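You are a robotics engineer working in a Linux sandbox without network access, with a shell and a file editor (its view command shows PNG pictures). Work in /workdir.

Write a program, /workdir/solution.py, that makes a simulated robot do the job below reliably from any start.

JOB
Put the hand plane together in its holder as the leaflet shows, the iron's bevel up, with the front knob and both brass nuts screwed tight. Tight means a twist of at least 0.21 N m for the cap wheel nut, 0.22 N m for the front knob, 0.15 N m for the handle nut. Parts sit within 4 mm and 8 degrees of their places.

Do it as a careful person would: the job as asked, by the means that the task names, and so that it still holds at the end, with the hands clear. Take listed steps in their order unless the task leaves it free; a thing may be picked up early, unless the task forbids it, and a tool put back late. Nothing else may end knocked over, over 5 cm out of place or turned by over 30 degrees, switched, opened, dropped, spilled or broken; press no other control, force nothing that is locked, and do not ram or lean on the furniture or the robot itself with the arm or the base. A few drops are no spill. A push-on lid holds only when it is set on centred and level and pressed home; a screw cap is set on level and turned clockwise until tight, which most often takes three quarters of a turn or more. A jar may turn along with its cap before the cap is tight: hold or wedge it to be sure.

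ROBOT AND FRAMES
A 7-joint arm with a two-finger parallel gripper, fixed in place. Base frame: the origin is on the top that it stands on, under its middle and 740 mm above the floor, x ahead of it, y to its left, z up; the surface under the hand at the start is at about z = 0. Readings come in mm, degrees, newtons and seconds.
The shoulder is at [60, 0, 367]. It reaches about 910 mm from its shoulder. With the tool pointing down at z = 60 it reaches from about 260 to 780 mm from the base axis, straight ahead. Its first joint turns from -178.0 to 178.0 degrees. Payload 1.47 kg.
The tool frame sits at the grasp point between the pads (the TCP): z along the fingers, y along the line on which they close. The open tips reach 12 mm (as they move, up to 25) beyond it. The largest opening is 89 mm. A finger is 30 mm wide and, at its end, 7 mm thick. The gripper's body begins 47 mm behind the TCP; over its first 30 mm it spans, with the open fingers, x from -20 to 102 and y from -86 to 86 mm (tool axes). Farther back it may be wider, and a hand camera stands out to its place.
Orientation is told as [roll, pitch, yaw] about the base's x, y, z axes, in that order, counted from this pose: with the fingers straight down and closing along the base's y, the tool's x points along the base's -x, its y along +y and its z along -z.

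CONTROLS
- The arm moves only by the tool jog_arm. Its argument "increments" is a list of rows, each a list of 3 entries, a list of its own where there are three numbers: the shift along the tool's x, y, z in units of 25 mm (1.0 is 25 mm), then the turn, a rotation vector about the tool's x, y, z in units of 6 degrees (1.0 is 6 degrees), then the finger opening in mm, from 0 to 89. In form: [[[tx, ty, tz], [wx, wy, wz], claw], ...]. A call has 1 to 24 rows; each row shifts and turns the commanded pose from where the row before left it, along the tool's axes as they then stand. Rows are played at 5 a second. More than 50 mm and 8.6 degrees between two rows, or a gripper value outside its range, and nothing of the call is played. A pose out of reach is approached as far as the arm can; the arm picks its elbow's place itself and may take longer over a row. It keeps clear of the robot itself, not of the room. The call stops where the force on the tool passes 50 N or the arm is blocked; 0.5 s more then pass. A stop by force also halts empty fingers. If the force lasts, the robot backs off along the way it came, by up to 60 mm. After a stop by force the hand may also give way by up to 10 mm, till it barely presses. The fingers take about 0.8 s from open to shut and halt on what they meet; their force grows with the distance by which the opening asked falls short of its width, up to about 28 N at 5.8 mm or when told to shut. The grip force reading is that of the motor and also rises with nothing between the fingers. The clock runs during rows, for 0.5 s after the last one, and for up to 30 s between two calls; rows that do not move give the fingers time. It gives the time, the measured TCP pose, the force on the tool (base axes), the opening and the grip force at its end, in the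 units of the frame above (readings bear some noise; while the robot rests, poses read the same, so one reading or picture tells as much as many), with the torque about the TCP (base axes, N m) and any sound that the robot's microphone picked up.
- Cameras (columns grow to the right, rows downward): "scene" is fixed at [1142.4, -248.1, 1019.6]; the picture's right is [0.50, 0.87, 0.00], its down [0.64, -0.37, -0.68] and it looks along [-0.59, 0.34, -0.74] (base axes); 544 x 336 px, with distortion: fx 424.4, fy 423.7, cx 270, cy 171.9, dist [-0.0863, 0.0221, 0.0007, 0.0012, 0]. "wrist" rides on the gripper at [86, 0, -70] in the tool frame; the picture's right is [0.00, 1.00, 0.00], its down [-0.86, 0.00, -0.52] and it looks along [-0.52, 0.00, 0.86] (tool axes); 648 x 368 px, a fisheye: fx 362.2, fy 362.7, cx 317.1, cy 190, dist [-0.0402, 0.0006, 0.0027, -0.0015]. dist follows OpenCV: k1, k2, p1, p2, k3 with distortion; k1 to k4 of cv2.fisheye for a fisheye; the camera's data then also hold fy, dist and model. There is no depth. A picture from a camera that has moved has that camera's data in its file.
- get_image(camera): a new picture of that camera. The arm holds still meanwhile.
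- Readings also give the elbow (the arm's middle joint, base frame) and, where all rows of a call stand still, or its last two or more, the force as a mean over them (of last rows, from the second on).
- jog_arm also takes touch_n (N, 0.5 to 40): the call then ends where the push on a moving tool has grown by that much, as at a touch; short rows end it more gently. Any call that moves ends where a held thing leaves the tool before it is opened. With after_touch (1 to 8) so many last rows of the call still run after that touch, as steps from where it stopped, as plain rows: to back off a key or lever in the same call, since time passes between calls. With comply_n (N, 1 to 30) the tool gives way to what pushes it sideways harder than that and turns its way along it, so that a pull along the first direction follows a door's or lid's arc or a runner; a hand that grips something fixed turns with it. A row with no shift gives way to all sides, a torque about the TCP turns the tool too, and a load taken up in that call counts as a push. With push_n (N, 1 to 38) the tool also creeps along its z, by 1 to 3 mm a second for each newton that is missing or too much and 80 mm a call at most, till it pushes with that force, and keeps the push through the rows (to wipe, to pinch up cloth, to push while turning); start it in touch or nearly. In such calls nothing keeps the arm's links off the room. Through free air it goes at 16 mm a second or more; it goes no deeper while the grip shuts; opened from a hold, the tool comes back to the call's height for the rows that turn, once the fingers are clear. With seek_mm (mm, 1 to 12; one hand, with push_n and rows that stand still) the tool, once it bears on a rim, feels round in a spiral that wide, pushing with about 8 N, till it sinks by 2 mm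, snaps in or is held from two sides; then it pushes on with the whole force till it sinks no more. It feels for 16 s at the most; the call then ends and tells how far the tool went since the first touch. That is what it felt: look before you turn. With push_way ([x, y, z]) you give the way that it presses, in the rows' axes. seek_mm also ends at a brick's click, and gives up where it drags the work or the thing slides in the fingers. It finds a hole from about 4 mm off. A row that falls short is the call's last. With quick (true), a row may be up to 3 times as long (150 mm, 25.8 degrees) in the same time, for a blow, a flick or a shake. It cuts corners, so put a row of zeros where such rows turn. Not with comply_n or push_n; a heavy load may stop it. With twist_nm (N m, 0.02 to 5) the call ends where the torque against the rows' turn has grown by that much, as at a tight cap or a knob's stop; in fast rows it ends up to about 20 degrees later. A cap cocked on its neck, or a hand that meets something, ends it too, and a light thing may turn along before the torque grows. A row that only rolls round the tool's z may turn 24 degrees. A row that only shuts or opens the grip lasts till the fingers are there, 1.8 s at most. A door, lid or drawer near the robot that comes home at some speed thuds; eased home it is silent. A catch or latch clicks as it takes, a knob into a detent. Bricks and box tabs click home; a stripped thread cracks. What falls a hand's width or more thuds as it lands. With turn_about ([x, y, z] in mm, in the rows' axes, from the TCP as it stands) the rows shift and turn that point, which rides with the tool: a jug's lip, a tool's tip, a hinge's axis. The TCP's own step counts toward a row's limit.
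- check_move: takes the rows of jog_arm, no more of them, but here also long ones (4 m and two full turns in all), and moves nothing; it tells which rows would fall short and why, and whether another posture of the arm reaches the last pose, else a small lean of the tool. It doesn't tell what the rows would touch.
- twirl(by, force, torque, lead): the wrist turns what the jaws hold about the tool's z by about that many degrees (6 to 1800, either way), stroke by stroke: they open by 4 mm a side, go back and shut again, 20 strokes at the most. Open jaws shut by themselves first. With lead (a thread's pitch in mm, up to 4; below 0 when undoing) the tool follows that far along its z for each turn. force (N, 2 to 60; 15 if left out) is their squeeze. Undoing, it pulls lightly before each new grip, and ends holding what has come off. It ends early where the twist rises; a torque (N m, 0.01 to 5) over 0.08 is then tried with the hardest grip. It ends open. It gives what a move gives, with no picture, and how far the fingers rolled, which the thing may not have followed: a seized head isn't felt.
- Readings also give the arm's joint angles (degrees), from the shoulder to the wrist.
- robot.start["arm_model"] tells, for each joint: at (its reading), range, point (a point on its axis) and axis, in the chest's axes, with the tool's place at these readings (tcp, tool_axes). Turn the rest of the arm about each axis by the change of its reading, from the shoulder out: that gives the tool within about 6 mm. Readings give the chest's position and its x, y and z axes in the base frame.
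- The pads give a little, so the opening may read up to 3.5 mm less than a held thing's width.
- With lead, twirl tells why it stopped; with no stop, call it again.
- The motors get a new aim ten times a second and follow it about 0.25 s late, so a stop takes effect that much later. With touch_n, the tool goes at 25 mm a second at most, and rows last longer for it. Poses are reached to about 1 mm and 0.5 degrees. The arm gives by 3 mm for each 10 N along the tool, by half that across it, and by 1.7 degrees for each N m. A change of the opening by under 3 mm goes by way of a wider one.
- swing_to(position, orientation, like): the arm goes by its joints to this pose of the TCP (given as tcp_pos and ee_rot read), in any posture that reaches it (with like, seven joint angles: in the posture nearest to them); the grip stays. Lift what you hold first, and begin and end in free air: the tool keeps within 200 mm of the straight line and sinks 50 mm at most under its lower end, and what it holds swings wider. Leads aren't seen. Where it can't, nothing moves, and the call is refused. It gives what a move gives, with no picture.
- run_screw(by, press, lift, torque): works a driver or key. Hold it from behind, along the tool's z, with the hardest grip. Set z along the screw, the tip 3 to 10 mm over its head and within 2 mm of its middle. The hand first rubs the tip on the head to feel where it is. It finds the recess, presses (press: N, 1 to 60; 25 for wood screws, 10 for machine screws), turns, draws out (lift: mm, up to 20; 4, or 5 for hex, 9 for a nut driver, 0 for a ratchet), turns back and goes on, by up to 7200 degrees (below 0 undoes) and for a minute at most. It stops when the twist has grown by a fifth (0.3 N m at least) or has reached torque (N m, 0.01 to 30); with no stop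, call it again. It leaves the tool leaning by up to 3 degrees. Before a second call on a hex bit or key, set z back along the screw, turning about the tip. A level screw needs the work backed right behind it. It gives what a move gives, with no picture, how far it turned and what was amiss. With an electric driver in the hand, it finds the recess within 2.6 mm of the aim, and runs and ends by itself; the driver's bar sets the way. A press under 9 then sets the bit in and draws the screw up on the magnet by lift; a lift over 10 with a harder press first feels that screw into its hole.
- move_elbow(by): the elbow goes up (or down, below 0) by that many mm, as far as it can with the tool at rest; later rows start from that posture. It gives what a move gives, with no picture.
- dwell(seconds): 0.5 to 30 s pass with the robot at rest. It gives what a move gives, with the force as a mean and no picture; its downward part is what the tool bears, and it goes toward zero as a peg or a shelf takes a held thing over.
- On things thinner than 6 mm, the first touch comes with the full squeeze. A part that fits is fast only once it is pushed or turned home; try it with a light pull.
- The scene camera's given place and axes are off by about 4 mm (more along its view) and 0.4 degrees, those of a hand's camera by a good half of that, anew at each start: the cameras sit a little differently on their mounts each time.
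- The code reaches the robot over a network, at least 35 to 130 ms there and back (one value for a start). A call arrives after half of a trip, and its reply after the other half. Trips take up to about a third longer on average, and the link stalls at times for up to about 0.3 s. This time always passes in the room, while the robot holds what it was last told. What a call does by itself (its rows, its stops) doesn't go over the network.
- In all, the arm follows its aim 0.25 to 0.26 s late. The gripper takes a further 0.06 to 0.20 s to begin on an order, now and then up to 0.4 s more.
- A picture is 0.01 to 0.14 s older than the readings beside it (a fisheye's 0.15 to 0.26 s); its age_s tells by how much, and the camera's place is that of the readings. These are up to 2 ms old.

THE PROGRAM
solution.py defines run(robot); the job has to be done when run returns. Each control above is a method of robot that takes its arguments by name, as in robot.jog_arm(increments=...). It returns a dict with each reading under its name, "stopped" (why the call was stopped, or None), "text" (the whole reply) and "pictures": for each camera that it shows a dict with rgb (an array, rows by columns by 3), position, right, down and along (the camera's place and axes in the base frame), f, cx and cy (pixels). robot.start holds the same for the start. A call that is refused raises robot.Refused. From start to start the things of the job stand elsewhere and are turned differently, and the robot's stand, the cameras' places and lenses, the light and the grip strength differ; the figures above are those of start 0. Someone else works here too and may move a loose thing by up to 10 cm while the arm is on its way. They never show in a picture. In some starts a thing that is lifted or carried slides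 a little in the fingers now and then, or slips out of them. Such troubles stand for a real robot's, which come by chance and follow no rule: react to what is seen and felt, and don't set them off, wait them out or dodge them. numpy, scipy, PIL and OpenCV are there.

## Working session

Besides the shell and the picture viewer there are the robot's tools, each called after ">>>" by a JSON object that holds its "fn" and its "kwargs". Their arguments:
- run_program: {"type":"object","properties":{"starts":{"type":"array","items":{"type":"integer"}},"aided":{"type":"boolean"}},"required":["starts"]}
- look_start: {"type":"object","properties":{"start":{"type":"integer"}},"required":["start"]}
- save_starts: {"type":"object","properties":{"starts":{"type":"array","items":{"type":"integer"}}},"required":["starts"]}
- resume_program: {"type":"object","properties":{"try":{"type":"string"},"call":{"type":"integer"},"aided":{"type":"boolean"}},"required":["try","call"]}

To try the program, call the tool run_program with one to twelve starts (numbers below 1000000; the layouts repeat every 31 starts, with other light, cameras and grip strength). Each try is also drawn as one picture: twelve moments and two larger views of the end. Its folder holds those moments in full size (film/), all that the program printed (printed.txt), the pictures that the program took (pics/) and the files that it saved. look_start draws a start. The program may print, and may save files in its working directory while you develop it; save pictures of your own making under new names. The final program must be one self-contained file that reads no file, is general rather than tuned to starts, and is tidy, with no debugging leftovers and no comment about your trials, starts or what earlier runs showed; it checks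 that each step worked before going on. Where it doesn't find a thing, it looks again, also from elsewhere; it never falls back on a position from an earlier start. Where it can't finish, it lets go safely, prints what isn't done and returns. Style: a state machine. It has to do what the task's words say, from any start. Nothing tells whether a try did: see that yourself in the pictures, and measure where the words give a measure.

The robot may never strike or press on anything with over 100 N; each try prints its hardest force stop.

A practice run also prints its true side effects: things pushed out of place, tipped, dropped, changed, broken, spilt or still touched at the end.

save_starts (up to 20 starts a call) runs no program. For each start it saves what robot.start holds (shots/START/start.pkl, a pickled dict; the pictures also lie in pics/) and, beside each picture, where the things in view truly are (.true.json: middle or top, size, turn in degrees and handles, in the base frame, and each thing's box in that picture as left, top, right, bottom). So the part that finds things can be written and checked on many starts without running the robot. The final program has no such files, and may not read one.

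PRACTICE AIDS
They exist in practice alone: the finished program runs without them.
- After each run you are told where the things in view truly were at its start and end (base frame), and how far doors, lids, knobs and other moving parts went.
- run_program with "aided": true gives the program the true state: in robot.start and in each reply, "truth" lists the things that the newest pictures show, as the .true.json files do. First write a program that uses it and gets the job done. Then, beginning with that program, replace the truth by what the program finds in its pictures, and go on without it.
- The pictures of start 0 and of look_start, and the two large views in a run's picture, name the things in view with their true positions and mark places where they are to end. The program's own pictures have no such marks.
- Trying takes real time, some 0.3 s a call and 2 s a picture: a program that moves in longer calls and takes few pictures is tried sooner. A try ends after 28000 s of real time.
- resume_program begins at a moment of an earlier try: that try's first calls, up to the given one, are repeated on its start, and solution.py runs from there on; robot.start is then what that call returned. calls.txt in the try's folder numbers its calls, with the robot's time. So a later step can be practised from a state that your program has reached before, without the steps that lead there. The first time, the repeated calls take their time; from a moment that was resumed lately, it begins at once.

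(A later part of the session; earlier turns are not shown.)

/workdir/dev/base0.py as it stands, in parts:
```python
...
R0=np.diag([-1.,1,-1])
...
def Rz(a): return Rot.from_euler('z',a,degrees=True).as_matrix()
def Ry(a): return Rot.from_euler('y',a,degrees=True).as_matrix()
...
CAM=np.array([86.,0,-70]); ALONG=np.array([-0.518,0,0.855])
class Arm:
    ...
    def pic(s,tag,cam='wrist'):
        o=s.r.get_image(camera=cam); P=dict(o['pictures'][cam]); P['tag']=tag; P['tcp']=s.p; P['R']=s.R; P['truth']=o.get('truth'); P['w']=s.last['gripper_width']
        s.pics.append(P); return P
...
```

>>> {"fn": "run_program", "kwargs": {"starts": [0], "aided": true}}

```text
start 0: the program ran to its end; ended at 31 s after 29 calls; force stops 0; side effects: none; picture: runs/004_start0/film.png
truly, at the start (base frame, mm): depth adjuster middle [305.0, 146.0, 10.0], turned 123.0 degrees; plane iron middle [171.0, 269.0, 16.0], turned 17.0 degrees; lever cap middle [225.0, 397.0, 10.0], turned 16.0 degrees; mouth lever middle [678.0, 380.0, 10.0], turned -108.0 degrees; plane handle middle [574.0, 255.0, 50.0], turned 17.0 degrees; cap wheel nut middle [456.0, 242.0, 14.0], turned -107.0 degrees; front knob middle [669.0, 253.0, 27.0], turned -23.0 degrees; handle nut middle [720.0, 257.0, 8.0], turned 0.0 degrees; plane body middle [450.0, 350.0, 67.0], turned 0.0 degrees; leaflet middle [347.0, 551.0, 133.0], turned -1.0 degrees; iron rest middle [172.0, 269.0, 7.0], turned 17.0 degrees
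truly, at the end (base frame, mm): depth adjuster middle [305.0, 146.0, 10.0], turned 123.0 degrees; plane iron middle [171.0, 269.0, 16.0], turned 17.0 degrees; lever cap middle [225.0, 397.0, 10.0], turned 16.0 degrees; mouth lever middle [678.0, 380.0, 10.0], turned -108.0 degrees; plane handle middle [574.0, 255.0, 50.0], turned 17.0 degrees; cap wheel nut middle [456.0, 242.0, 14.0], turned -107.0 degrees; front knob middle [669.0, 253.0, 27.0], turned -23.0 degrees; handle nut middle [720.0, 257.0, 8.0], turned 0.0 degrees; plane body middle [450.0, 350.0, 67.0], turned 0.0 degrees; leaflet middle [347.0, 551.0, 133.0], turned -1.0 degrees
[0.0, 28.0]}, {'name': 'front knob', 'centre': [669.0, 253.0, 27.0], 'size': [38.0, 38.0, 53.0], 'yaw': -23.0, 'tilt': 0, 'foot_top_z': [0.0, 53.0]}, {'name': 'handle nut', 'centre': [720.0, 257.0, 8.0], 'size': [21.0, 21.0, 15.0], 'yaw': 0.0, 'tilt': 0, 'foot_top_z': [0.0, 15.0]}, {'name': 'plane body', 'centre': [450.0, 350.0, 67.0], 'size': [290.0, 62.0, 121.0], 'yaw': 0.0, 'tilt': 0, 'foot_top_z': [6.0, 127.0]}, {'name': 'leaflet', 'centre': [347.0, 551.0, 133.0], 'size': [420.0, 193.0, 265.0], 'yaw': -1.0, 'tilt': 0, 'foot_top_z': [0.0, 265.0]}, {'name': 'iron rest', 'centre': [172.0, 269.0, 7.0], 'size': [80.0, 36.0, 14.0], 'yaw': 17.0, 'tilt': 0, 'foot_top_z': [0.0, 14.0]}]
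t: 0.8
tcp_pos: [400.5, 330.3, 339.7]
ee_rot: [0.0, -0.1, 0.0]
contact_force: [-0.3, -0.3, -0.4]
moment: [0.0, -0.02, -0.02]
gripper_width: 88.8
grip_force: 0.2
joint angles: [35.3, 0.4, 8.9, 114.4, -0.2, 65.2, -135.7]
elbow: [100.3, 36.8, 659.1]
joints allow a turn about the tool's z of: [310.0, -40.0]
chest position: [0.2, -0.1, 367.1]
chest axes: [[1.0, 0.0, 0.0], [0.0, 1.0, 0.0], [0.0, 0.0, 1.0]]
dict_keys(['stopped', 'text', 't', 'tcp_pos', 'ee_rot', 'contact_force', 'moment', 'gripper_width', 'grip_force', 'joint angles', 'elbow', "joints allow a turn about the tool's z of", 'chest position', 'chest axes', 'truth', 'pictures'])
t: 6.2
tcp_pos: [400.4, 330.0, 329.9]
ee_rot: [0.1, -28.0, 89.9]
contact_force: [0.0, -0.4, 0.8]
moment: [0.03, -0.01, -0.02]
gripper_width: 88.8
grip_force: 0.0
joint angles: [22.1, -9.6, 13.7, 132.9, 36.0, 45.0, 102.7]
elbow: [58.8, 10.5, 663.4]
chest position: [0.2, -0.1, 367.1]
chest axes: [[1.0, 0.0, 0.0], [0.0, 1.0, 0.0], [0.0, 0.0, 1.0]]
-140 235 [205.7 521.4 275.1] [0.0, -27.9, 89.9] [37.1, 4.6, 36.8, 132.4, 16.5, 17.7, 148.8]
0 235 [347.6 516.8 278.8] [0.2, -28.0, 90.0] [28.6, 14.8, 30.9, 118.5, 17.2, 26.0, 133.0]
140 235 [488.6 519.8 280.2] [-0.3, -28.1, 90.1] [24.5, 31.2, 26.3, 94.4, 10.0, 37.0, 128.0]
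140 165 [486.6 486.6 214.2] [-0.3, -28.2, 90.1] [20.8, 32.9, 27.4, 103.8, 13.1, 27.5, 121.1]
0 165 [348.2 485.8 215.2] [0.2, -27.7, 90.0] [22.9, 18.8, 35.1, 126.4, 19.1, 16.0, 127.0]
-140 165 [205.3 490.2 216.3] [-0.1, -28.2, 90.1] [34.6, 8.5, 39.8, 140.6, 24.1, 6.3, 139.3]
-140 95 [205.5 458.6 153.7] [0.1, -27.9, 90.2] [29.5, 18.1, 44.6, 146.1, 27.8, -6.4, 131.1]
0 95 [346.6 453.6 151.1] [0.1, -27.8, 89.7] [16.8, 26.2, 39.0, 132.7, 16.5, 4.7, 123.7]
140 95 [489.2 455.6 150.4] [-0.1, -28.2, 90.0] [15.4, 38.3, 30.2, 109.0, 11.8, 19.3, 116.6]
```

```bash
cd /workdir; ls runs/004_start0 runs/004_start0/pics | head -50; cat > dev/cam.py <<'EOF'
import numpy as np, cv2, pickle
def project(P,X):
    X=np.asarray(X,float); d=X-P['position']
    x=d@P['right']; y=d@P['down']; z=d@P['along']
    k=P['dist']
    if P['model']=='fisheye':
        r=np.hypot(x,y); th=np.arctan2(r,z); t2=th*th
        td=th*(1+t2*(k[0]+t2*(k[1]+t2*(k[2]+t2*k[3]))))
        s=td/np.maximum(r,1e-9); u=x*s; v=y*s
    else:
        a=x/z;b=y/z;r2=a*a+b*b;s=1+r2*(k[0]+r2*(k[1]+r2*k[4]))
        u=a*s+2*k[2]*a*b+k[3]*(r2+2*a*a); v=b*s+k[2]*(r2+2*b*b)+2*k[3]*a*b
    return np.stack([u*P['f']+P['cx'],v*P['fy']+P['cy']],-1)
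def rays(P,uv):
    uv=np.asarray(uv,float); u=(uv[...,0]-P['cx'])/P['f']; v=(uv[...,1]-P['cy'])/P['fy']; k=P['dist']
    td=np.hypot(u,v); th=td.copy()
    for _ in range(8):
        t2=th*th; th=td/(1+t2*(k[0]+t2*(k[1]+t2*(k[2]+t2*k[3]))))
    s=np.sin(th)/np.maximum(td,1e-9)
    return (u*s)[...,None]*P['right']+(v*s)[...,None]*P['down']+np.cos(th)[...,None]*P['along']
def onz(P,uv,z):
    d=rays(P,uv); return P['position']+d*((z-P['position'][2])/d[...,2])[...,None]
def ortho(P,o,ex,ey,w,h,s):
    U,V=np.meshgrid((np.arange(int(w*s))+.5)/s-w/2,h/2-(np.arange(int(h*s))+.5)/s)
    X=np.asarray(o,float)+U[...,None]*np.asarray(ex,float)+V[...,None]*np.asarray(ey,float)
    uv=project(P,X).astype(np.float32)
    return cv2.remap(P['rgb'],uv[...,0],uv[...,1],cv2.INTER_CUBIC),uv
def save(name,im): cv2.imwrite('/workdir/pics/'+name+'.png',im[...,::-1])
EOF
cd dev; python3 -c "
from cam import *
ps=pickle.load(open('../runs/004_start0/mypics.pkl','rb'))
up=np.array([0.008,0.45,0.89]);ex=np.array([1,-0.017,0])
best=None
for P in ps:
    im,uv=ortho(P,np.array([347,455,0])+up*148,ex,up,440,310,4)
    sc=np.hypot((uv[...,0]-324)/1.3,uv[...,1]-150)+1e4*((uv[...,1]<1)|(uv[...,1]>365)|(uv[...,0]<1)|(uv[...,0]>645))+1e3*((uv[...,1]>245)&(abs(uv[...,0]-317)>115))
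    if best is None: best=sc;M=im
    else:
        m=sc<best;M[m]=im[m];best=np.minimum(best,sc)
save('leaf',M)
"
```

```text
runs/004_start0:
calls.txt
film
film.png
mypics.pkl
pics
printed.txt
solution.py

runs/004_start0/pics:
000_scene.json
000_scene.png
000_wrist.json
000_wrist.png
006_wrist.json
006_wrist.png
010_wrist.json
010_wrist.png
013_wrist.json
013_wrist.png
016_wrist.json
016_wrist.png
020_wrist.json
020_wrist.png
023_wrist.json
023_wrist.png
027_wrist.json
027_wrist.png
030_wrist.json
030_wrist.png
034_wrist.json
034_wrist.png
```

View /workdir/pics/leaf.png

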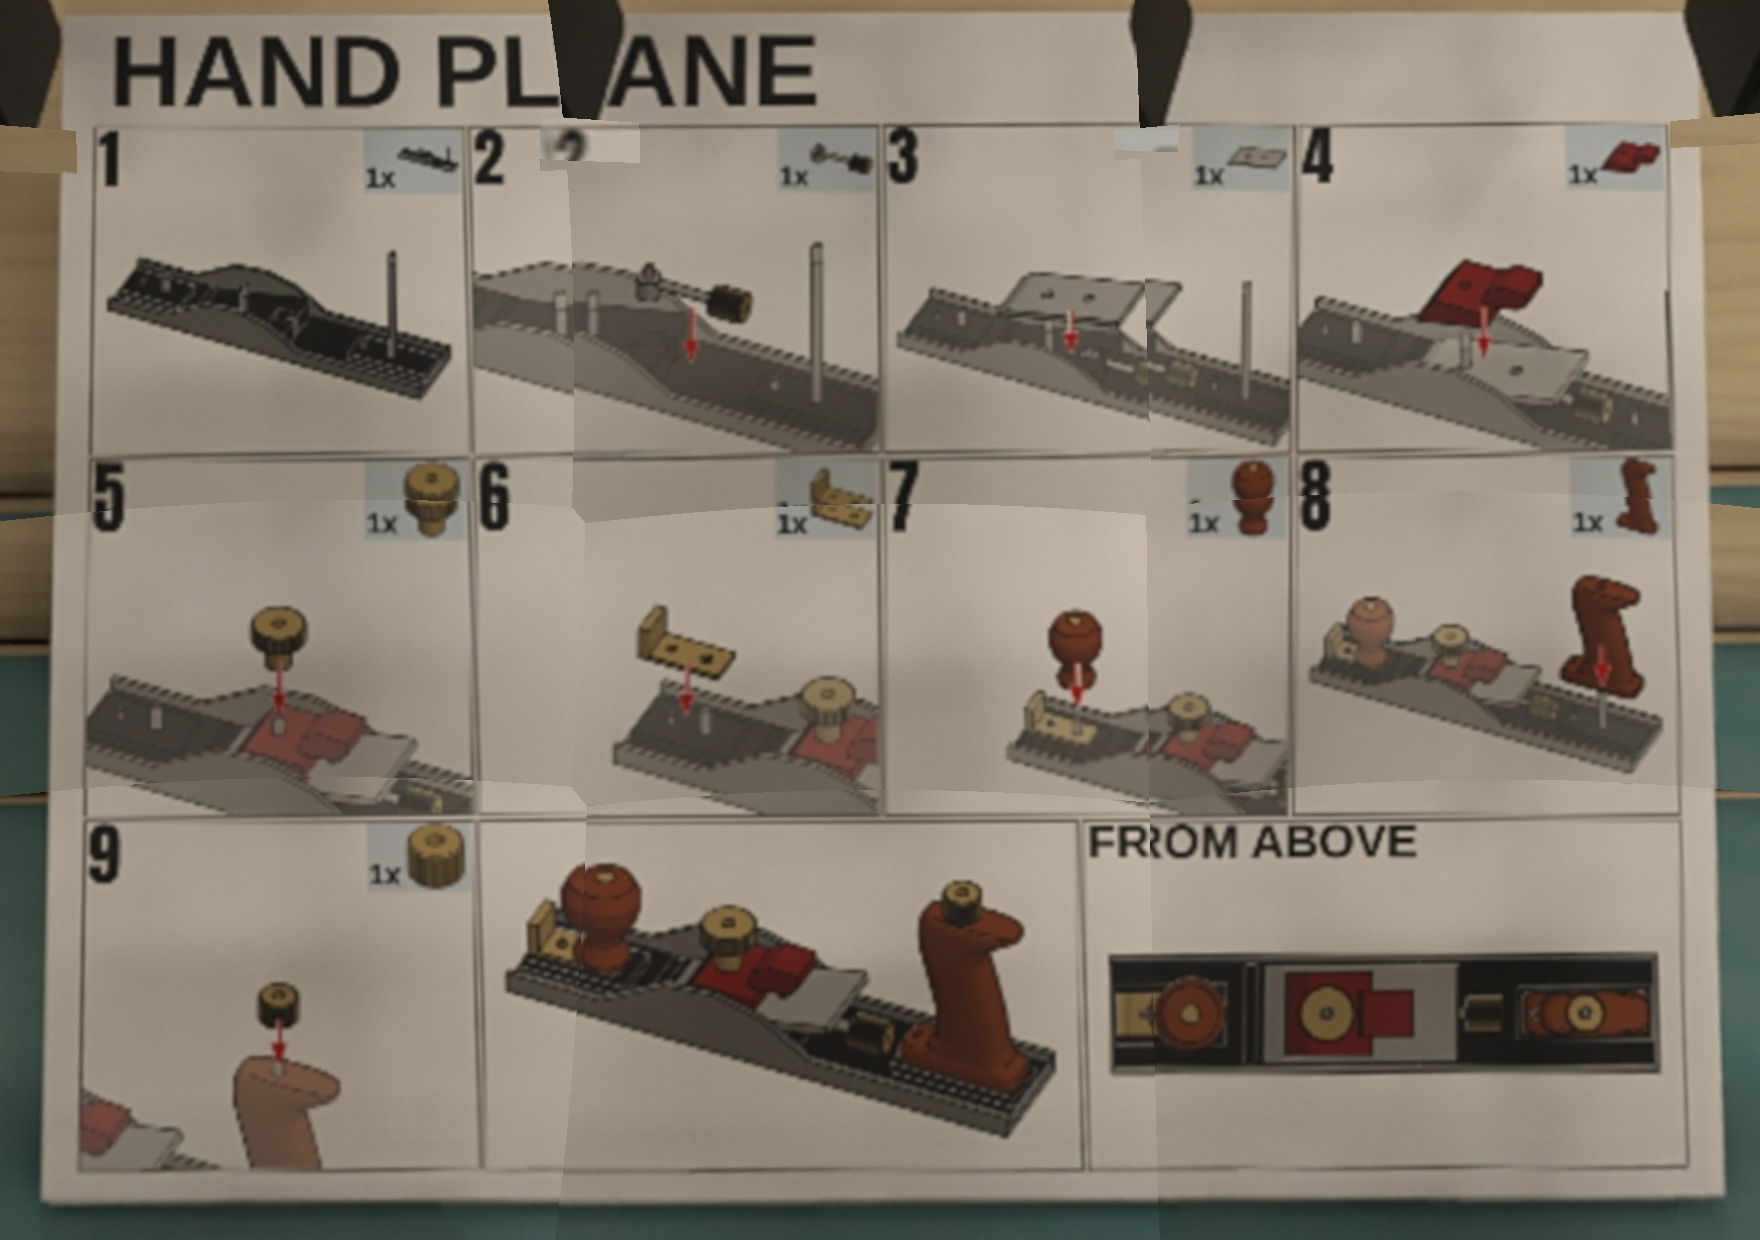

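```bash
cd /workdir/dev && cat >> base0.py <<'EOF'
def wrap(a): return (a+180)%360-180
def pose(yaw,tilt=0): return Rz(yaw)@Ry(-tilt)@R0
def yaw_of(R): return np.degrees(np.arctan2(R[1,1],R[0,1]))-90
def go(a,p,yaw,tilt=0,claw=None,step=45):
    p=np.array(p,float); p0=a.p; R=a.R; y0=yaw_of(R); t0=np.degrees(np.arcsin((Rz(-y0)@R)[0,2]))
    j7=a.last['joint angles'][6]
    daz=np.degrees(np.arctan2(p[1],p[0]-60)-np.arctan2(p0[1],p0[0]-60))
    dy=wrap(yaw-y0); dy=min((dy-360,dy,dy+360),key=lambda d:abs(j7+daz-d))
    n=int(max(1,np.ceil(np.linalg.norm(p-p0)/step),np.ceil(np.hypot(dy,tilt-t0)/8)))
    if claw is not None: a.claw=claw
    rows=[];pc,Rc=p0,R
    for i in range(1,n+1):
        pn=p0+(p-p0)*i/n; Rn=pose(y0+dy*i/n,t0+(tilt-t0)*i/n)
        rows.append([list(map(float,Rc.T@(pn-pc)/25)),list(map(float,np.degrees(Rot.from_matrix(Rc.T@Rn).as_rotvec())/6)),float(a.claw)])
        pc,Rc=pn,Rn
    rows+=[[[0,0,0],[0,0,0],float(a.claw)]]*2
    for i in range(0,len(rows),24):
        a.last=a.r.jog_arm(increments=rows[i:i+24])
        if a.last['stopped']: print('STOP',a.last['stopped']); break
def view(a,t,yaw,el,d,tag,zs=None):
    R=pose(yaw,58.8-el); p=np.array(t,float)-R@ALONG*d-R@CAM
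    if zs:
        go(a,[*a.p[:2],max(zs,a.p[2])],yaw_of(a.R),0); go(a,[*p[:2],max(zs,p[2])],yaw,58.8-el)
    go(a,p,yaw,58.8-el)
    print(tag,np.round(a.p-p,1),a.last['joint angles'])
    a.pic(tag)
EOF
cat > e2.py <<'EOF'
def run(robot):
    a=Arm(robot)
    go(a,[400,100,200],-90)
    print(a.last['tcp_pos'],a.last['ee_rot'])
    for i in range(3):
        a.last=robot.jog_arm(increments=[[[0,0,0],[0,0,0],89]]); print('zero',a.last['tcp_pos'],a.last['ee_rot'])
    for i in range(6):
        a.last=robot.jog_arm(increments=[[[0.012,0,0],[0,0,0],89]]); print('small',a.last['tcp_pos'],a.last['ee_rot'])
    for i in range(4):
        a.last=robot.jog_arm(increments=[[[0,1.8*(-1)**i,0],[0,0,0],89]]); print('big',a.last['tcp_pos'],a.last['ee_rot'])
    a.last=robot.dwell(seconds=1); print(a.last['text'])
    for w in (89,70,50,35,20,10,0):
        go(a,[400,100,32],-90,claw=w)
        a.last=robot.dwell(seconds=1)
        a.last=robot.jog_arm(increments=[[[0,0,0.04],[0,0,0],w]]*24,touch_n=2)
        print(w,a.last['stopped'],a.last['tcp_pos'],a.last['contact_force'],a.last['gripper_width'],a.last['grip_force'])
        a.pic(f'w{w}')
    print(a.last['text'])
    go(a,[400,100,200],-90,claw=89)
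    go(a,[400,200,200],90)
    for x in (330,380,430,480,530):
        view(a,[x,350,25],90,45,160,f'side{x}')
    go(a,[500,280,200],90)
    for x in (530,480,430,380,330):
        view(a,[x,350,25],180,80,170 if x<500 else 240,f'top{x}')
    for x in (350,430,500):
        view(a,[x,350,25],180,55,170 if x<480 else 240,f'rear{x}')
    view(a,[570,350,70],90,35,170,'rod',200)
    for x in (570,490,430,350):
        view(a,[x,350,25],0,75,170 if x<480 else 240,f'front{x}',200 if x==570 else None)
    T={t['name']:t for t in robot.start['truth']}
    for n in ('depth adjuster','plane iron','lever cap','cap wheel nut','plane handle','front knob','handle nut','mouth lever'):
        c=T[n]['centre']; y=T[n]['yaw']
        for k,(yy,el) in enumerate(((y,89),(y+90 if wrap(y+90-30)**2<8100 else y-90,35),(y if wrap(y-30)**2<8100 else y+180,35))):
            if k==0: yy=-60
            view(a,c,yy,el,200 if n=='plane handle' or (n in('front knob','handle nut','cap wheel nut') and k>0) else 150,f'{n}{k}',220)
    a.save()
EOF
cat base0.py e2.py > ../solution.py
```

```text
(no output)
```

>>> {"fn": "run_program", "kwargs": {"starts": [0], "aided": true}}

```text
start 0: the program ran to its end; ended at 316 s after 197 calls; force stops 0; side effects: none; picture: runs/005_start0/film.png
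truly, at the start (base frame, mm): depth adjuster middle [305.0, 146.0, 10.0], turned 123.0 degrees; plane iron middle [171.0, 269.0, 16.0], turned 17.0 degrees; lever cap middle [225.0, 397.0, 10.0], turned 16.0 degrees; mouth lever middle [678.0, 380.0, 10.0], turned -108.0 degrees; plane handle middle [574.0, 255.0, 50.0], turned 17.0 degrees; cap wheel nut middle [456.0, 242.0, 14.0], turned -107.0 degrees; front knob middle [669.0, 253.0, 27.0], turned -23.0 degrees; handle nut middle [720.0, 257.0, 8.0], turned 0.0 degrees; plane body middle [450.0, 350.0, 67.0], turned 0.0 degrees; leaflet middle [347.0, 551.0, 133.0], turned -1.0 degrees; iron rest middle [172.0, 269.0, 7.0], turned 17.0 degrees
truly, at the end (base frame, mm): depth adjuster middle [305.0, 146.0, 10.0], turned 123.0 degrees; plane iron middle [171.0, 269.0, 16.0], turned 17.0 degrees; lever cap middle [225.0, 397.0, 10.0], turned 16.0 degrees; mouth lever middle [678.0, 380.0, 10.0], turned -108.0 degrees; plane handle middle [574.0, 255.0, 50.0], turned 17.0 degrees; cap wheel nut middle [456.0, 242.0, 14.0], turned -107.0 degrees; front knob middle [669.0, 253.0, 27.0], turned -23.0 degrees; handle nut middle [720.0, 257.0, 8.0], turned 0.0 degrees; plane body middle [451.0, 351.0, 67.0], turned 0.0 degrees; leaflet middle [347.0, 551.0, 133.0], turned -1.0 degrees
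, 18.5, 12.4, 140.1, -67.5, 23.1, 119.0]
rear350 [ 0.4  0.  -0.5] [14.8, 27.9, 32.7, 128.0, -22.9, 32.6, 64.3]
rear430 [ 0.2 -0.6 -1.2] [13.4, 35.6, 29.6, 114.2, -22.6, 39.6, 57.1]
rear500 [-1.5  1.3  1.8] [13.0, 41.8, 28.3, 90.5, -20.0, 56.2, 47.4]
rod [ 0.6  0.5 -1.6] [4.7, 37.3, 24.7, 107.4, 15.1, 28.9, 101.0]
front570 [-1.2 -1.2  0.5] [2.1, 65.2, 56.1, 64.0, -38.7, 84.3, -129.5]
front490 [ 0.3 -0.1  0.5] [-7.4, 56.2, 60.2, 89.0, -37.0, 73.9, -121.0]
front430 [-1.   1.3 -0.5] [-8.2, 59.3, 57.8, 99.0, -42.0, 64.1, -115.7]
front350 [ 0.8 -0.3 -0.1] [-12.0, 53.7, 60.7, 114.8, -42.3, 56.2, -108.1]
depth adjuster0 [-1.5 -0.4 -4.2] [-69.1, 48.4, 56.1, 153.2, -43.2, 26.5, -92.1]
depth adjuster1 [  4.2  -5.2 152.9] [-133.3, 52.2, 154.4, 179.6, -42.1, 35.7, -140.3]
depth adjuster2 [-1.7 -0.8  0.7] [-101.4, -14.3, 146.0, 158.3, -46.5, 21.3, -32.8]
plane iron0 [ -0.2   0.6 139.1] [-78.4, 115.0, 90.7, 168.3, -79.4, 88.1, -28.1]
plane iron1 [ 1.3 -0.8 23.1] [-78.9, -5.5, 136.1, 159.7, 55.5, 32.4, 30.4]
plane iron2 [-0.5  1.3  1. ] [-42.6, -20.4, 117.4, 158.7, -104.1, 2.7, -14.9]
lever cap0 [ 0.3  1.9 -1.6] [-4.4, 45.0, 43.2, 146.0, -36.8, -2.2, -54.1]
lever cap1 [ 1.3 -0.4 -1.3] [-54.3, -42.5, 121.0, 141.1, 104.7, 46.3, 56.4]
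lever cap2 [1.1 0.1 0.5] [-60.1, -32.0, 135.6, 145.9, -27.4, -0.1, -86.6]
cap wheel nut0 [ 0.1 -0.5  2.8] [-128.0, -42.5, 141.3, 117.5, 68.5, 61.3, -153.5]
cap wheel nut1 [-1.9 -1.9 -0.4] [-78.8, -30.4, 128.5, 147.3, 7.1, 5.2, -114.7]
cap wheel nut2 [ 1.   1.9 -0.3] [-89.2, -41.0, 112.6, 141.1, 96.2, 51.2, 56.5]
plane handle0 [0.7 0.7 0.7] [-142.0, -46.6, 146.0, 89.1, 55.3, 74.5, -137.1]
plane handle1 [ 1.8  2.4 -1.6] [-119.6, -59.1, 116.0, 97.9, 77.4, 79.8, 44.3]
plane handle2 [-0.4  0.1  0.5] [-73.8, -70.4, 102.1, 129.3, 99.8, 50.5, 134.2]
front knob0 [ 1.2 -0.6 -1. ] [-154.8, -75.5, 143.7, 48.5, 63.8, 83.7, -130.9]
front knob1 [-1.9 -1.8 -1.2] [-116.7, -64.8, 115.0, 100.1, 92.8, 66.6, 76.2]
front knob2 [-0.1 -0.3  0.8] [-109.6, -51.3, 136.4, 104.4, 26.8, 25.0, -137.9]
handle nut0 [-37.3  12.3 137.1] [-165.3, -74.9, 172.5, 21.3, 26.3, 94.5, -118.4]
handle nut1 [-15.   21.8 120.5] [-152.1, -73.0, 140.5, 23.4, 32.7, 95.9, -32.3]
handle nut2 [-2.8 -0.1  1.1] [-131.2, -48.3, 155.1, 102.2, 22.5, 13.2, -166.0]
mouth lever0 [-20.9 -55.4 153.1] [-154.0, -72.1, 159.2, 22.7, 28.6, 95.6, -136.3]
mouth lever1 [-1.9  0.1 -0.2] [-119.3, -68.1, 144.4, 72.5, 19.3, 34.9, -128.2]
mouth lever2 [-12.9  10.9 149.4] [-142.4, -75.5, 150.3, 16.6, 23.8, 91.6, -71.3]
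```

```bash
cd /workdir; head -52 runs/005_start0/printed.txt | cut -c1-220; cd dev; python3 -c "
from cam import *
ps=pickle.load(open('../runs/005_start0/mypics.pkl','rb'))
D={p['tag']:p for p in ps}
def M(tags,name,c=2,s=1.0):
    ims=[np.clip(255*(D[t]['rgb']/255.)**0.6,0,255).astype(np.uint8) for t in tags]
    ims=[cv2.resize(i,None,fx=s,fy=s,interpolation=cv2.INTER_CUBIC) for i in ims]
    save(name,np.vstack([np.hstack(ims[i:i+c]) for i in range(0,len(ims),c)]))
M(['side330','side430','side480','top480','top430','top330','rear430','front490'],'body',2,1.3)
"
```

```text
[399.7, 101.1, 198.6] [-0.1, 0.0, -89.8]
zero [399.9, 101.2, 198.8] [0.0, 0.0, -89.8]
zero [399.8, 101.2, 198.8] [-0.1, 0.0, -89.8]
zero [399.8, 101.2, 198.8] [-0.1, 0.0, -89.8]
small [399.8, 101.2, 198.8] [-0.1, 0.0, -89.8]
small [399.8, 101.2, 198.8] [-0.1, 0.0, -89.8]
small [399.8, 101.2, 198.8] [-0.1, 0.0, -89.8]
small [399.8, 101.2, 198.8] [-0.1, 0.0, -89.8]
small [400.4, 102.1, 199.7] [0.0, 0.0, -89.8]
small [400.3, 102.0, 199.6] [-0.1, 0.0, -89.8]
big [445.0, 101.8, 198.7] [-0.2, 0.0, -89.8]
big [399.5, 102.9, 199.0] [0.1, 0.0, -89.8]
big [444.9, 102.9, 199.3] [-0.2, 0.0, -89.8]
big [399.3, 102.6, 199.9] [0.1, 0.0, -89.8]
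t: 15.5
tcp_pos: [399.6, 102.6, 199.8]
ee_rot: [-0.1, 0.0, -89.8]
contact_force: [0.0, 1.0, 1.3]
mean force: [-0.14, -0.02, 0.24]
moment: [0.02, 0.0, 0.0]
gripper_width: 88.8
grip_force: 0.1
joint angles: [17.9, -9.4, -1.1, 150.5, -0.2, 38.9, -73.2]
elbow: [65.5, 1.3, 664.5]
chest position: [0.2, -0.1, 367.1]
chest axes: [[1.0, 0.0, 0.0], [0.0, 1.0, 0.0], [0.0, 0.0, 1.0]]
89 stopped in row 21: the force on the tool changed by as much as was asked; the commanded pose now lies on the row's line, as far along as the tool got [400.5, 98.4, 12.4] [0.8, -0.1, -0.2] 88.8 0.5
70 stopped in row 16: the force on the tool changed by as much as was asked; the commanded pose now lies on the row's line, as far along as the tool got [400.2, 101.1, 19.0] [-1.0, -0.2, 0.4] 70.0 0.3
50 stopped in row 11: the force on the tool changed by as much as was asked; the commanded pose now lies on the row's line, as far along as the tool got [400.1, 99.6, 23.0] [-1.0, 0.9, 0.0] 49.9 0.0
35 stopped in row 9: the force on the tool changed by as much as was asked; the commanded pose now lies on the row's line, as far along as the tool got [400.3, 100.2, 24.5] [1.4, 0.4, 0.2] 34.8 0.0
20 stopped in row 9: the force on the tool changed by as much as was asked; the commanded pose now lies on the row's line, as far along as the tool got [399.3, 100.1, 25.2] [-0.1, -0.1, 0.5] 19.6 0.0
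10 stopped in row 9: the force on the tool changed by as much as was asked; the commanded pose now lies on the row's line, as far along as the tool got [399.7, 99.9, 25.2] [-0.4, 0.1, 0.5] 8.8 0.0
0 stopped in row 9: the force on the tool changed by as much as was asked; the commanded pose now lies on the row's line, as far along as the tool got [400.1, 100.1, 24.5] [0.1, -0.6, 0.0] 0.0 20.4
t: 57.1
tcp_pos: [400.1, 100.1, 24.5]
ee_rot: [0.0, 0.0, -89.8]
contact_force: [0.1, -0.6, 0.0]
moment: [-0.01, 0.03, 0.01]
gripper_width: 0.0
grip_force: 20.4
joint angles: [16.1, 26.1, 0.1, 149.7, -0.8, 4.3, -73.2]
elbow: [227.6, 48.0, 607.6]
joints allow a turn about the tool's z of: [300.0, -150.0]
chest position: [0.2, -0.1, 367.1]
chest axes: [[1.0, 0.0, 0.0], [0.0, 1.0, 0.0], [0.0, 0.0, 1.0]]
stopped in row 9: the force on the tool changed by as much as was asked; the commanded pose now lies on the row's line, as far along as the tool got
side330 [ 0.9 -0.5 -1.2] [21.1, 21.4, 26.2, 144.8, 5.0, 6.3, 129.9]
side380 [-0.8 -0.3  1.3] [18.4, 24.6, 24.5, 138.1, 4.4, 10.0, 126.1]
side430 [ 0.4 -0.5  0.1] [17.3, 29.1, 21.7, 129.2, 3.0, 15.5, 122.8]
side480 [-1.2  0.8 -0.4] [16.6, 33.7, 19.7, 120.1, 2.2, 20.4, 120.4]
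side530 [1.2 0.5 1.6] [14.7, 39.1, 19.2, 109.8, -0.1, 25.5, 119.3]
top530 [ 2.3 -0.4 -2.2] [22.7, 27.0, 17.4, 115.9, -46.7, 28.7, 76.8]
```

View /workdir/pics/body.png

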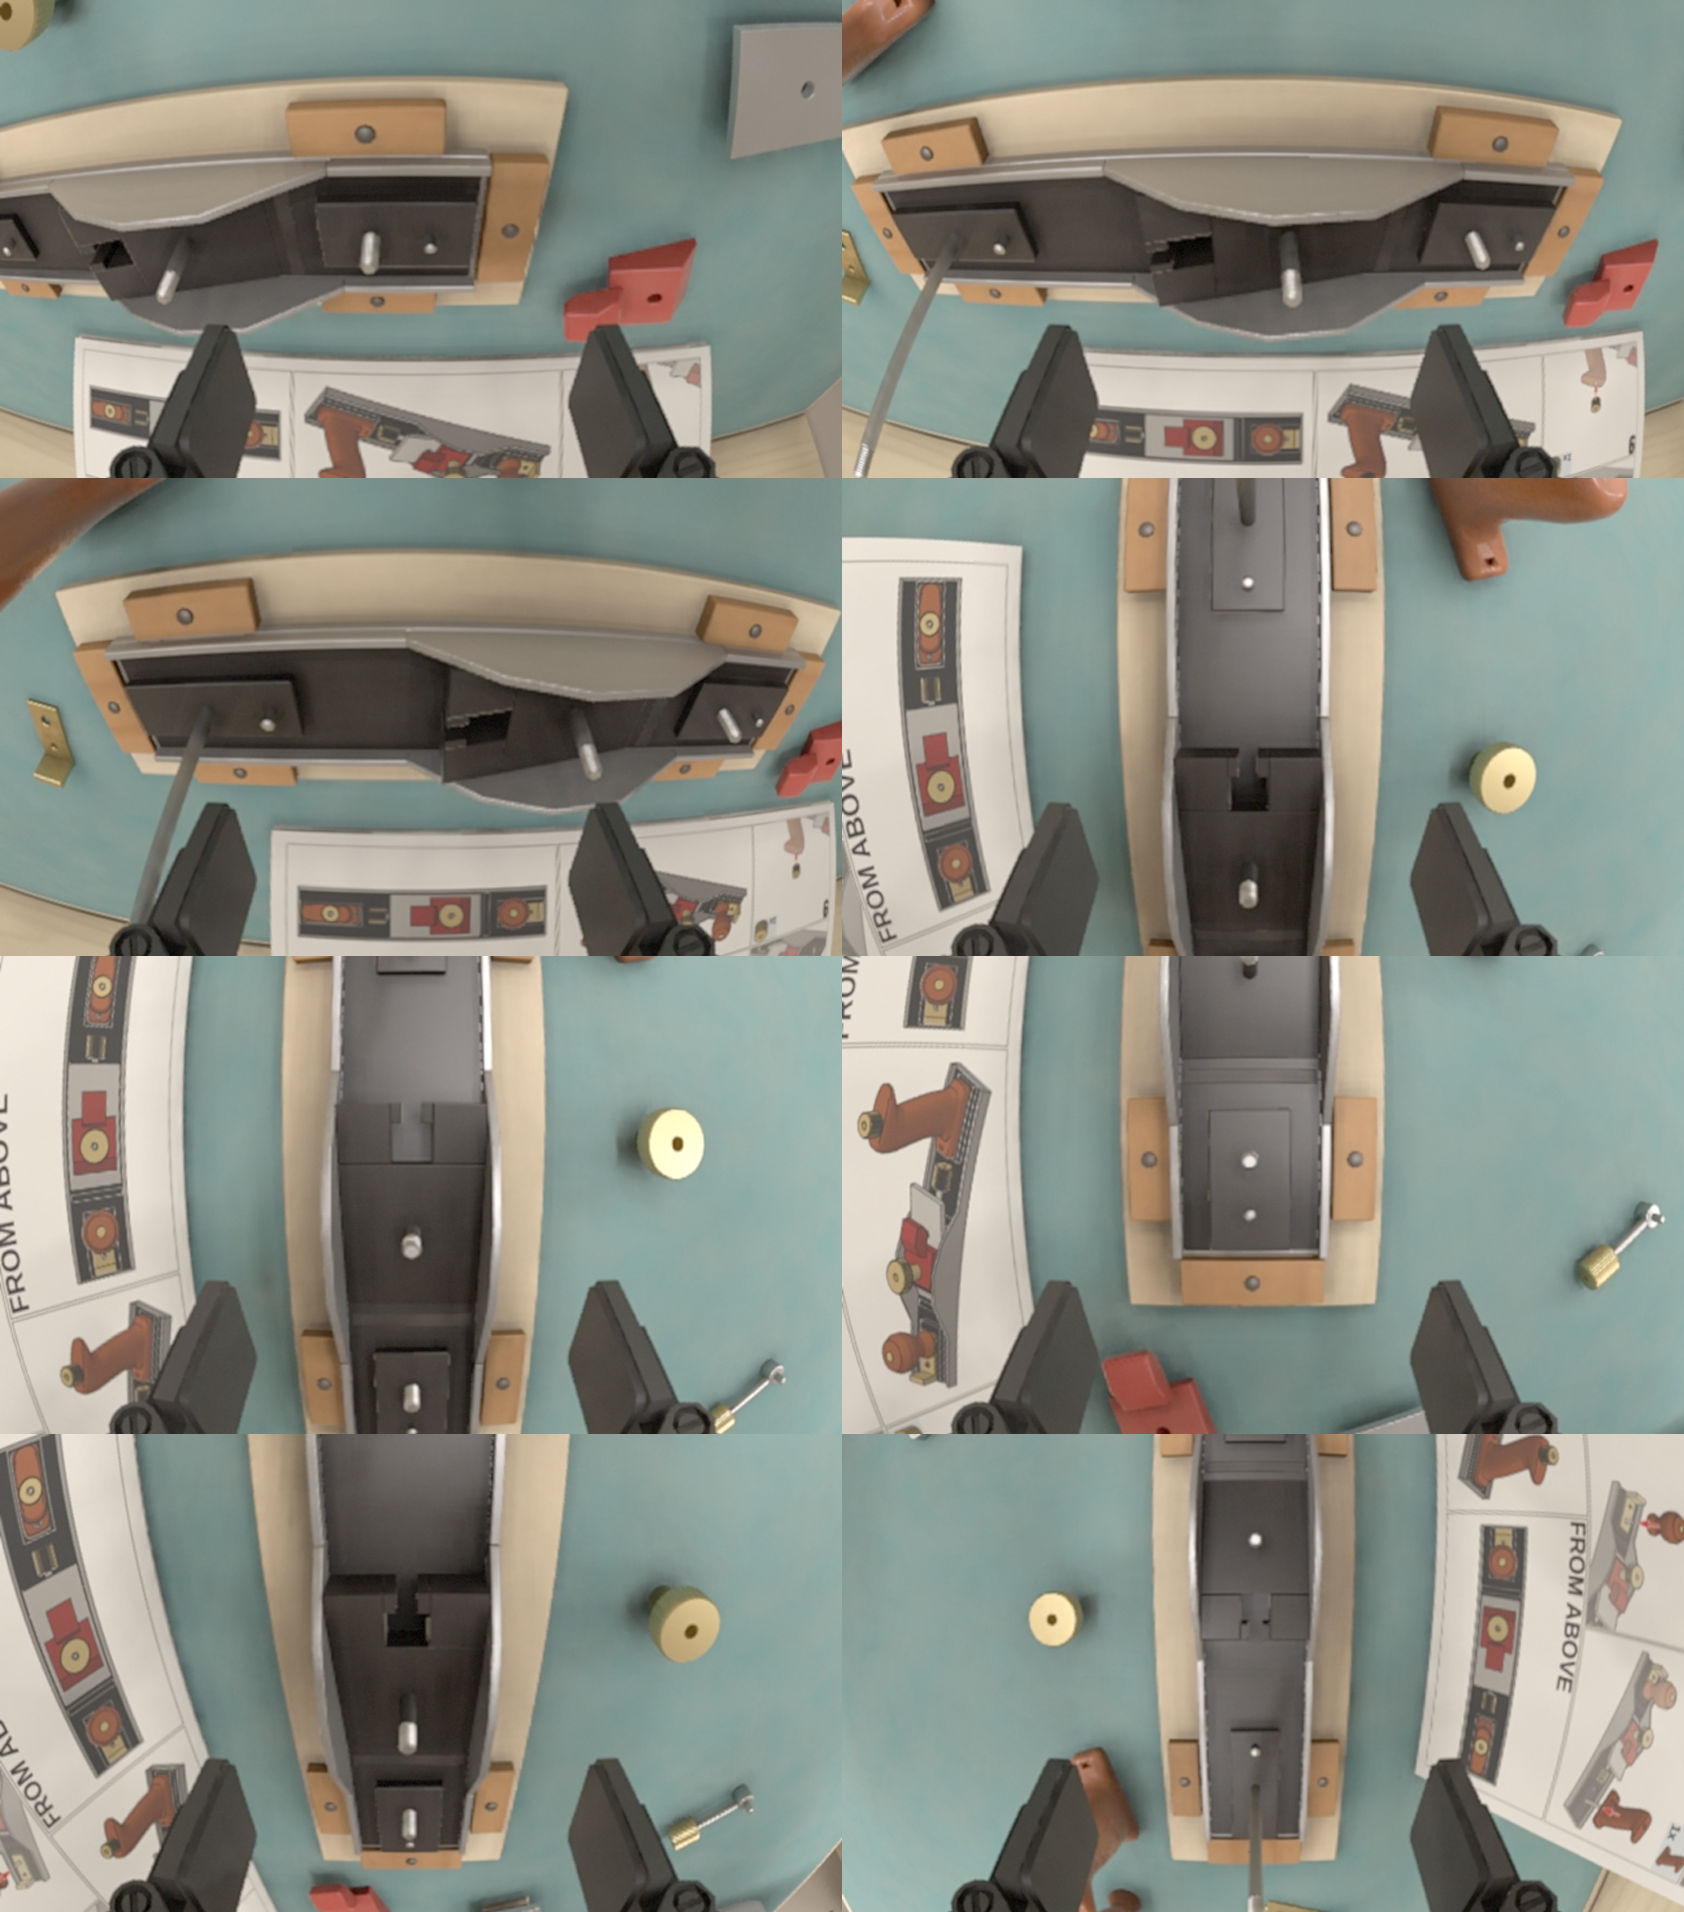

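```bash
cd /workdir/dev; python3 -c "
from cam import *
import json
ps=pickle.load(open('../runs/005_start0/mypics.pkl','rb'))
D={p['tag']:p for p in ps}
T={t['name']:t for t in json.load(open('../shots/0/pics/000_scene.true.json'))['things']}
ims=[]
for n in ('depth adjuster','plane iron','lever cap','cap wheel nut','plane handle','front knob','handle nut','mouth lever'):
  for k in range(3):
    P=D[n+str(k)]; c=np.array(T[n]['centre']); d=c-P['position']; d/=np.linalg.norm(d)
    ex=np.cross(d,[0,0,1]) if abs(d[2])<0.95 else P['right']-d*(d@P['right']); ex/=np.linalg.norm(ex); ey=np.cross(ex,d)
    w=max(T[n]['size'])*1.35
    im,_=ortho(P,c,ex,ey,w,w,300.5/w)
    ims.append(np.clip(255*(im[:300,:300]/255.)**0.6,0,255).astype(np.uint8))
save('parts',np.vstack([np.hstack(ims[i:i+6]) for i in range(0,24,6)]))
"
```

```text
(no output)
```

View /workdir/pics/parts.png

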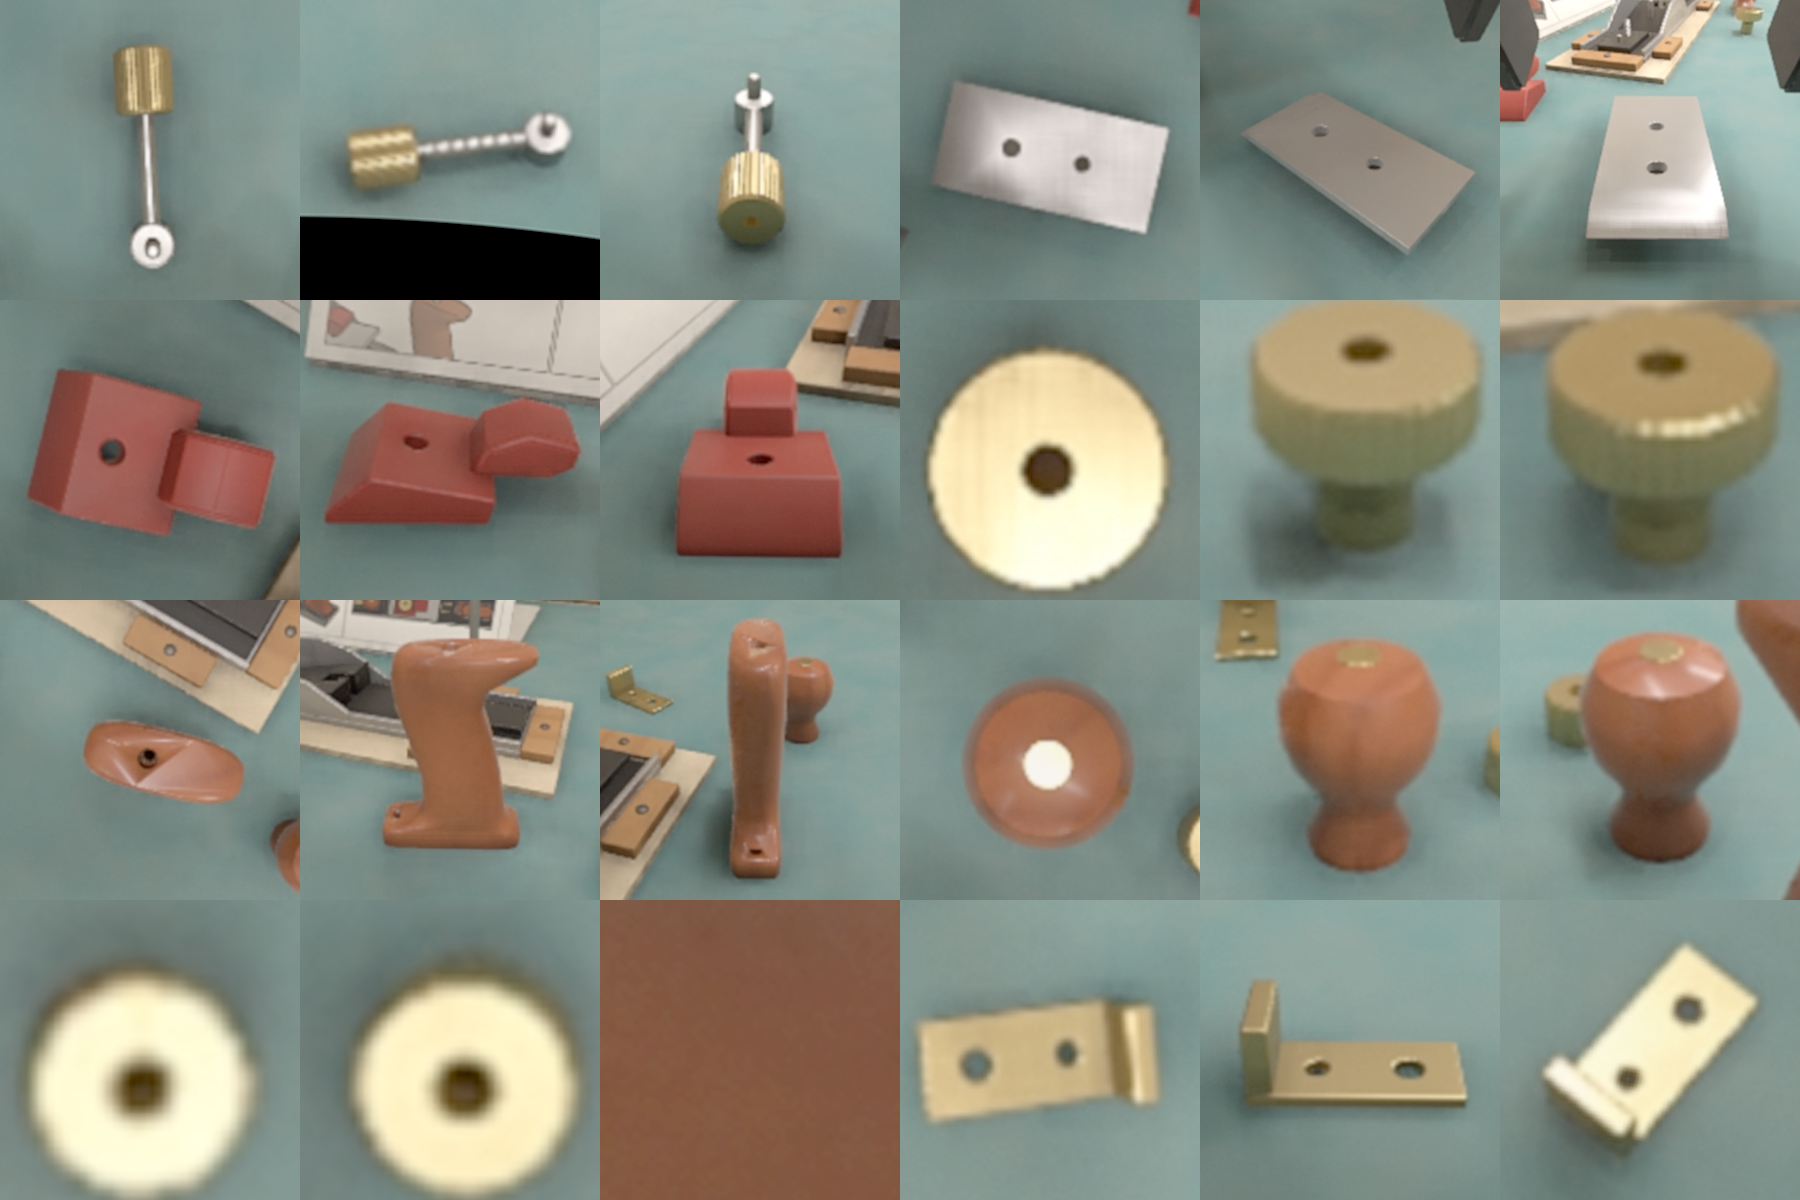

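```bash
cd /workdir
python3 -c "
import json,collections,numpy as np
S=collections.defaultdict(set)
for s in range(31):
    T={}
    for c in ('scene','wrist'):
        for t in json.load(open(f'shots/{s}/pics/000_{c}.true.json'))['things']: T[t['name']]=t
    for n,t in T.items(): S[n].add((tuple(t['size']),t['tilt'],tuple(t['foot_top_z'])))
    o=[]
    for n,t in T.items():
        if n in('leaflet','plane body','iron rest'): continue
        x,y,z=t['centre']; r=np.hypot(x-60,y); az=np.degrees(np.arctan2(y,x-60))
        if r>660 or r<260: o.append('%s r%d rel%d'%(n,r,(t['yaw']-az+180)%360-180))
    b=T.get('plane body'); print(s,b and (b['centre'][:2],b['yaw']),'; '.join(o))
for n in S: print(n,S[n] if len(S[n])<5 else len(S[n]))
"
```

```text
0 ([450.0, 350.0], 0.0) mouth lever r725 rel-139; handle nut r708 rel-21
1 ([500.0, 350.0], 0.0) plane handle r695 rel49
2 ([400.0, 350.0], 0.0) plane iron r243 rel-69; handle nut r671 rel124
3 ([500.0, -200.0], -180.0) plane iron r764 rel178; lever cap r700 rel175; handle nut r246 rel-144
4 ([450.0, 400.0], 0.0) plane iron r234 rel-96; plane handle r738 rel-62; handle nut r715 rel69
5 ([450.0, 300.0], 0.0) plane iron r237 rel-12; plane handle r675 rel25; handle nut r725 rel136
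6 ([350.0, 350.0], 0.0) mouth lever r748 rel31
7 ([495.0, -141.0], -45.0) plane iron r129 rel-27; mouth lever r684 rel-14; plane handle r802 rel1; handle nut r697 rel112
8 ([450.0, 350.0], 0.0) plane handle r807 rel-65
9 ([500.0, 350.0], 0.0) plane iron r246 rel-69; front knob r743 rel-100
10 ([350.0, 350.0], -90.0) handle nut r135 rel-83
11 ([500.0, 250.0], 0.0) plane iron r185 rel-9; mouth lever r713 rel172; plane handle r729 rel-174
12 None plane iron r247 rel-63; mouth lever r234 rel-135; plane handle r790 rel-114; handle nut r710 rel-27
13 None depth adjuster r202 rel-9; plane iron r120 rel-42; plane handle r708 rel150
14 ([450.0, 400.0], 0.0) handle nut r723 rel-40
15 ([500.0, 400.0], 0.0) mouth lever r665 rel144; plane handle r810 rel-116; front knob r706 rel152
16 None plane iron r218 rel-51; plane handle r781 rel-53
17 ([500.0, 400.0], 0.0) mouth lever r772 rel175; handle nut r735 rel-9
18 None plane iron r259 rel-39; handle nut r661 rel19
19 ([450.0, 400.0], 0.0) mouth lever r765 rel88
20 ([566.0, 0.0], -135.0) lever cap r719 rel-140; mouth lever r248 rel144; plane handle r256 rel74
21 ([400.0, 400.0], 0.0) plane handle r685 rel-112
22 ([400.0, 350.0], 0.0) plane iron r176 rel-10; mouth lever r663 rel-52; plane handle r698 rel-53; handle nut r682 rel-51
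23 ([566.0, 0.0], -135.0) plane iron r707 rel-163; lever cap r732 rel-141
24 ([450.0, 250.0], 0.0) plane iron r154 rel20
25 ([500.0, 250.0], 0.0) depth adjuster r251 rel-98; plane iron r198 rel-52; handle nut r741 rel48
26 ([495.0, -71.0], -45.0) depth adjuster r188 rel91; plane iron r152 rel-53; lever cap r197 rel-24
27 ([500.0, 350.0], 0.0) plane iron r247 rel-54; plane handle r835 rel-67; handle nut r676 rel28
28 ([500.0, 400.0], 0.0) plane iron r252 rel-24; plane handle r803 rel-144
29 ([530.0, -106.0], -45.0) plane iron r143 rel-22; lever cap r221 rel-41; plane handle r681 rel-85
30 ([450.0, 350.0], 0.0) handle nut r678 rel-142
depth adjuster {((67.0, 18.0, 20.0), 0, (0.0, 21.0))}
plane iron {((106.0, 51.0, 5.0), 0, (14.0, 19.0))}
lever cap {((68.0, 44.0, 36.0), 12, (-14.0, 35.0))}
mouth lever {((48.0, 22.0, 20.0), 0, (0.0, 20.0))}
plane handle {((68.0, 24.0, 100.0), 0, (0.0, 100.0))}
cap wheel nut {((29.0, 29.0, 28.0), 0, (0.0, 28.0))}
front knob {((38.0, 38.0, 53.0), 0, (0.0, 53.0))}
handle nut {((21.0, 21.0, 15.0), 0, (0.0, 15.0))}
plane body {((290.0, 62.0, 121.0), 0, (6.0, 127.0))}
leaflet {((420.0, 193.0, 265.0), 0, (0.0, 265.0))}
iron rest {((80.0, 36.0, 14.0), 0, (0.0, 14.0))}
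```

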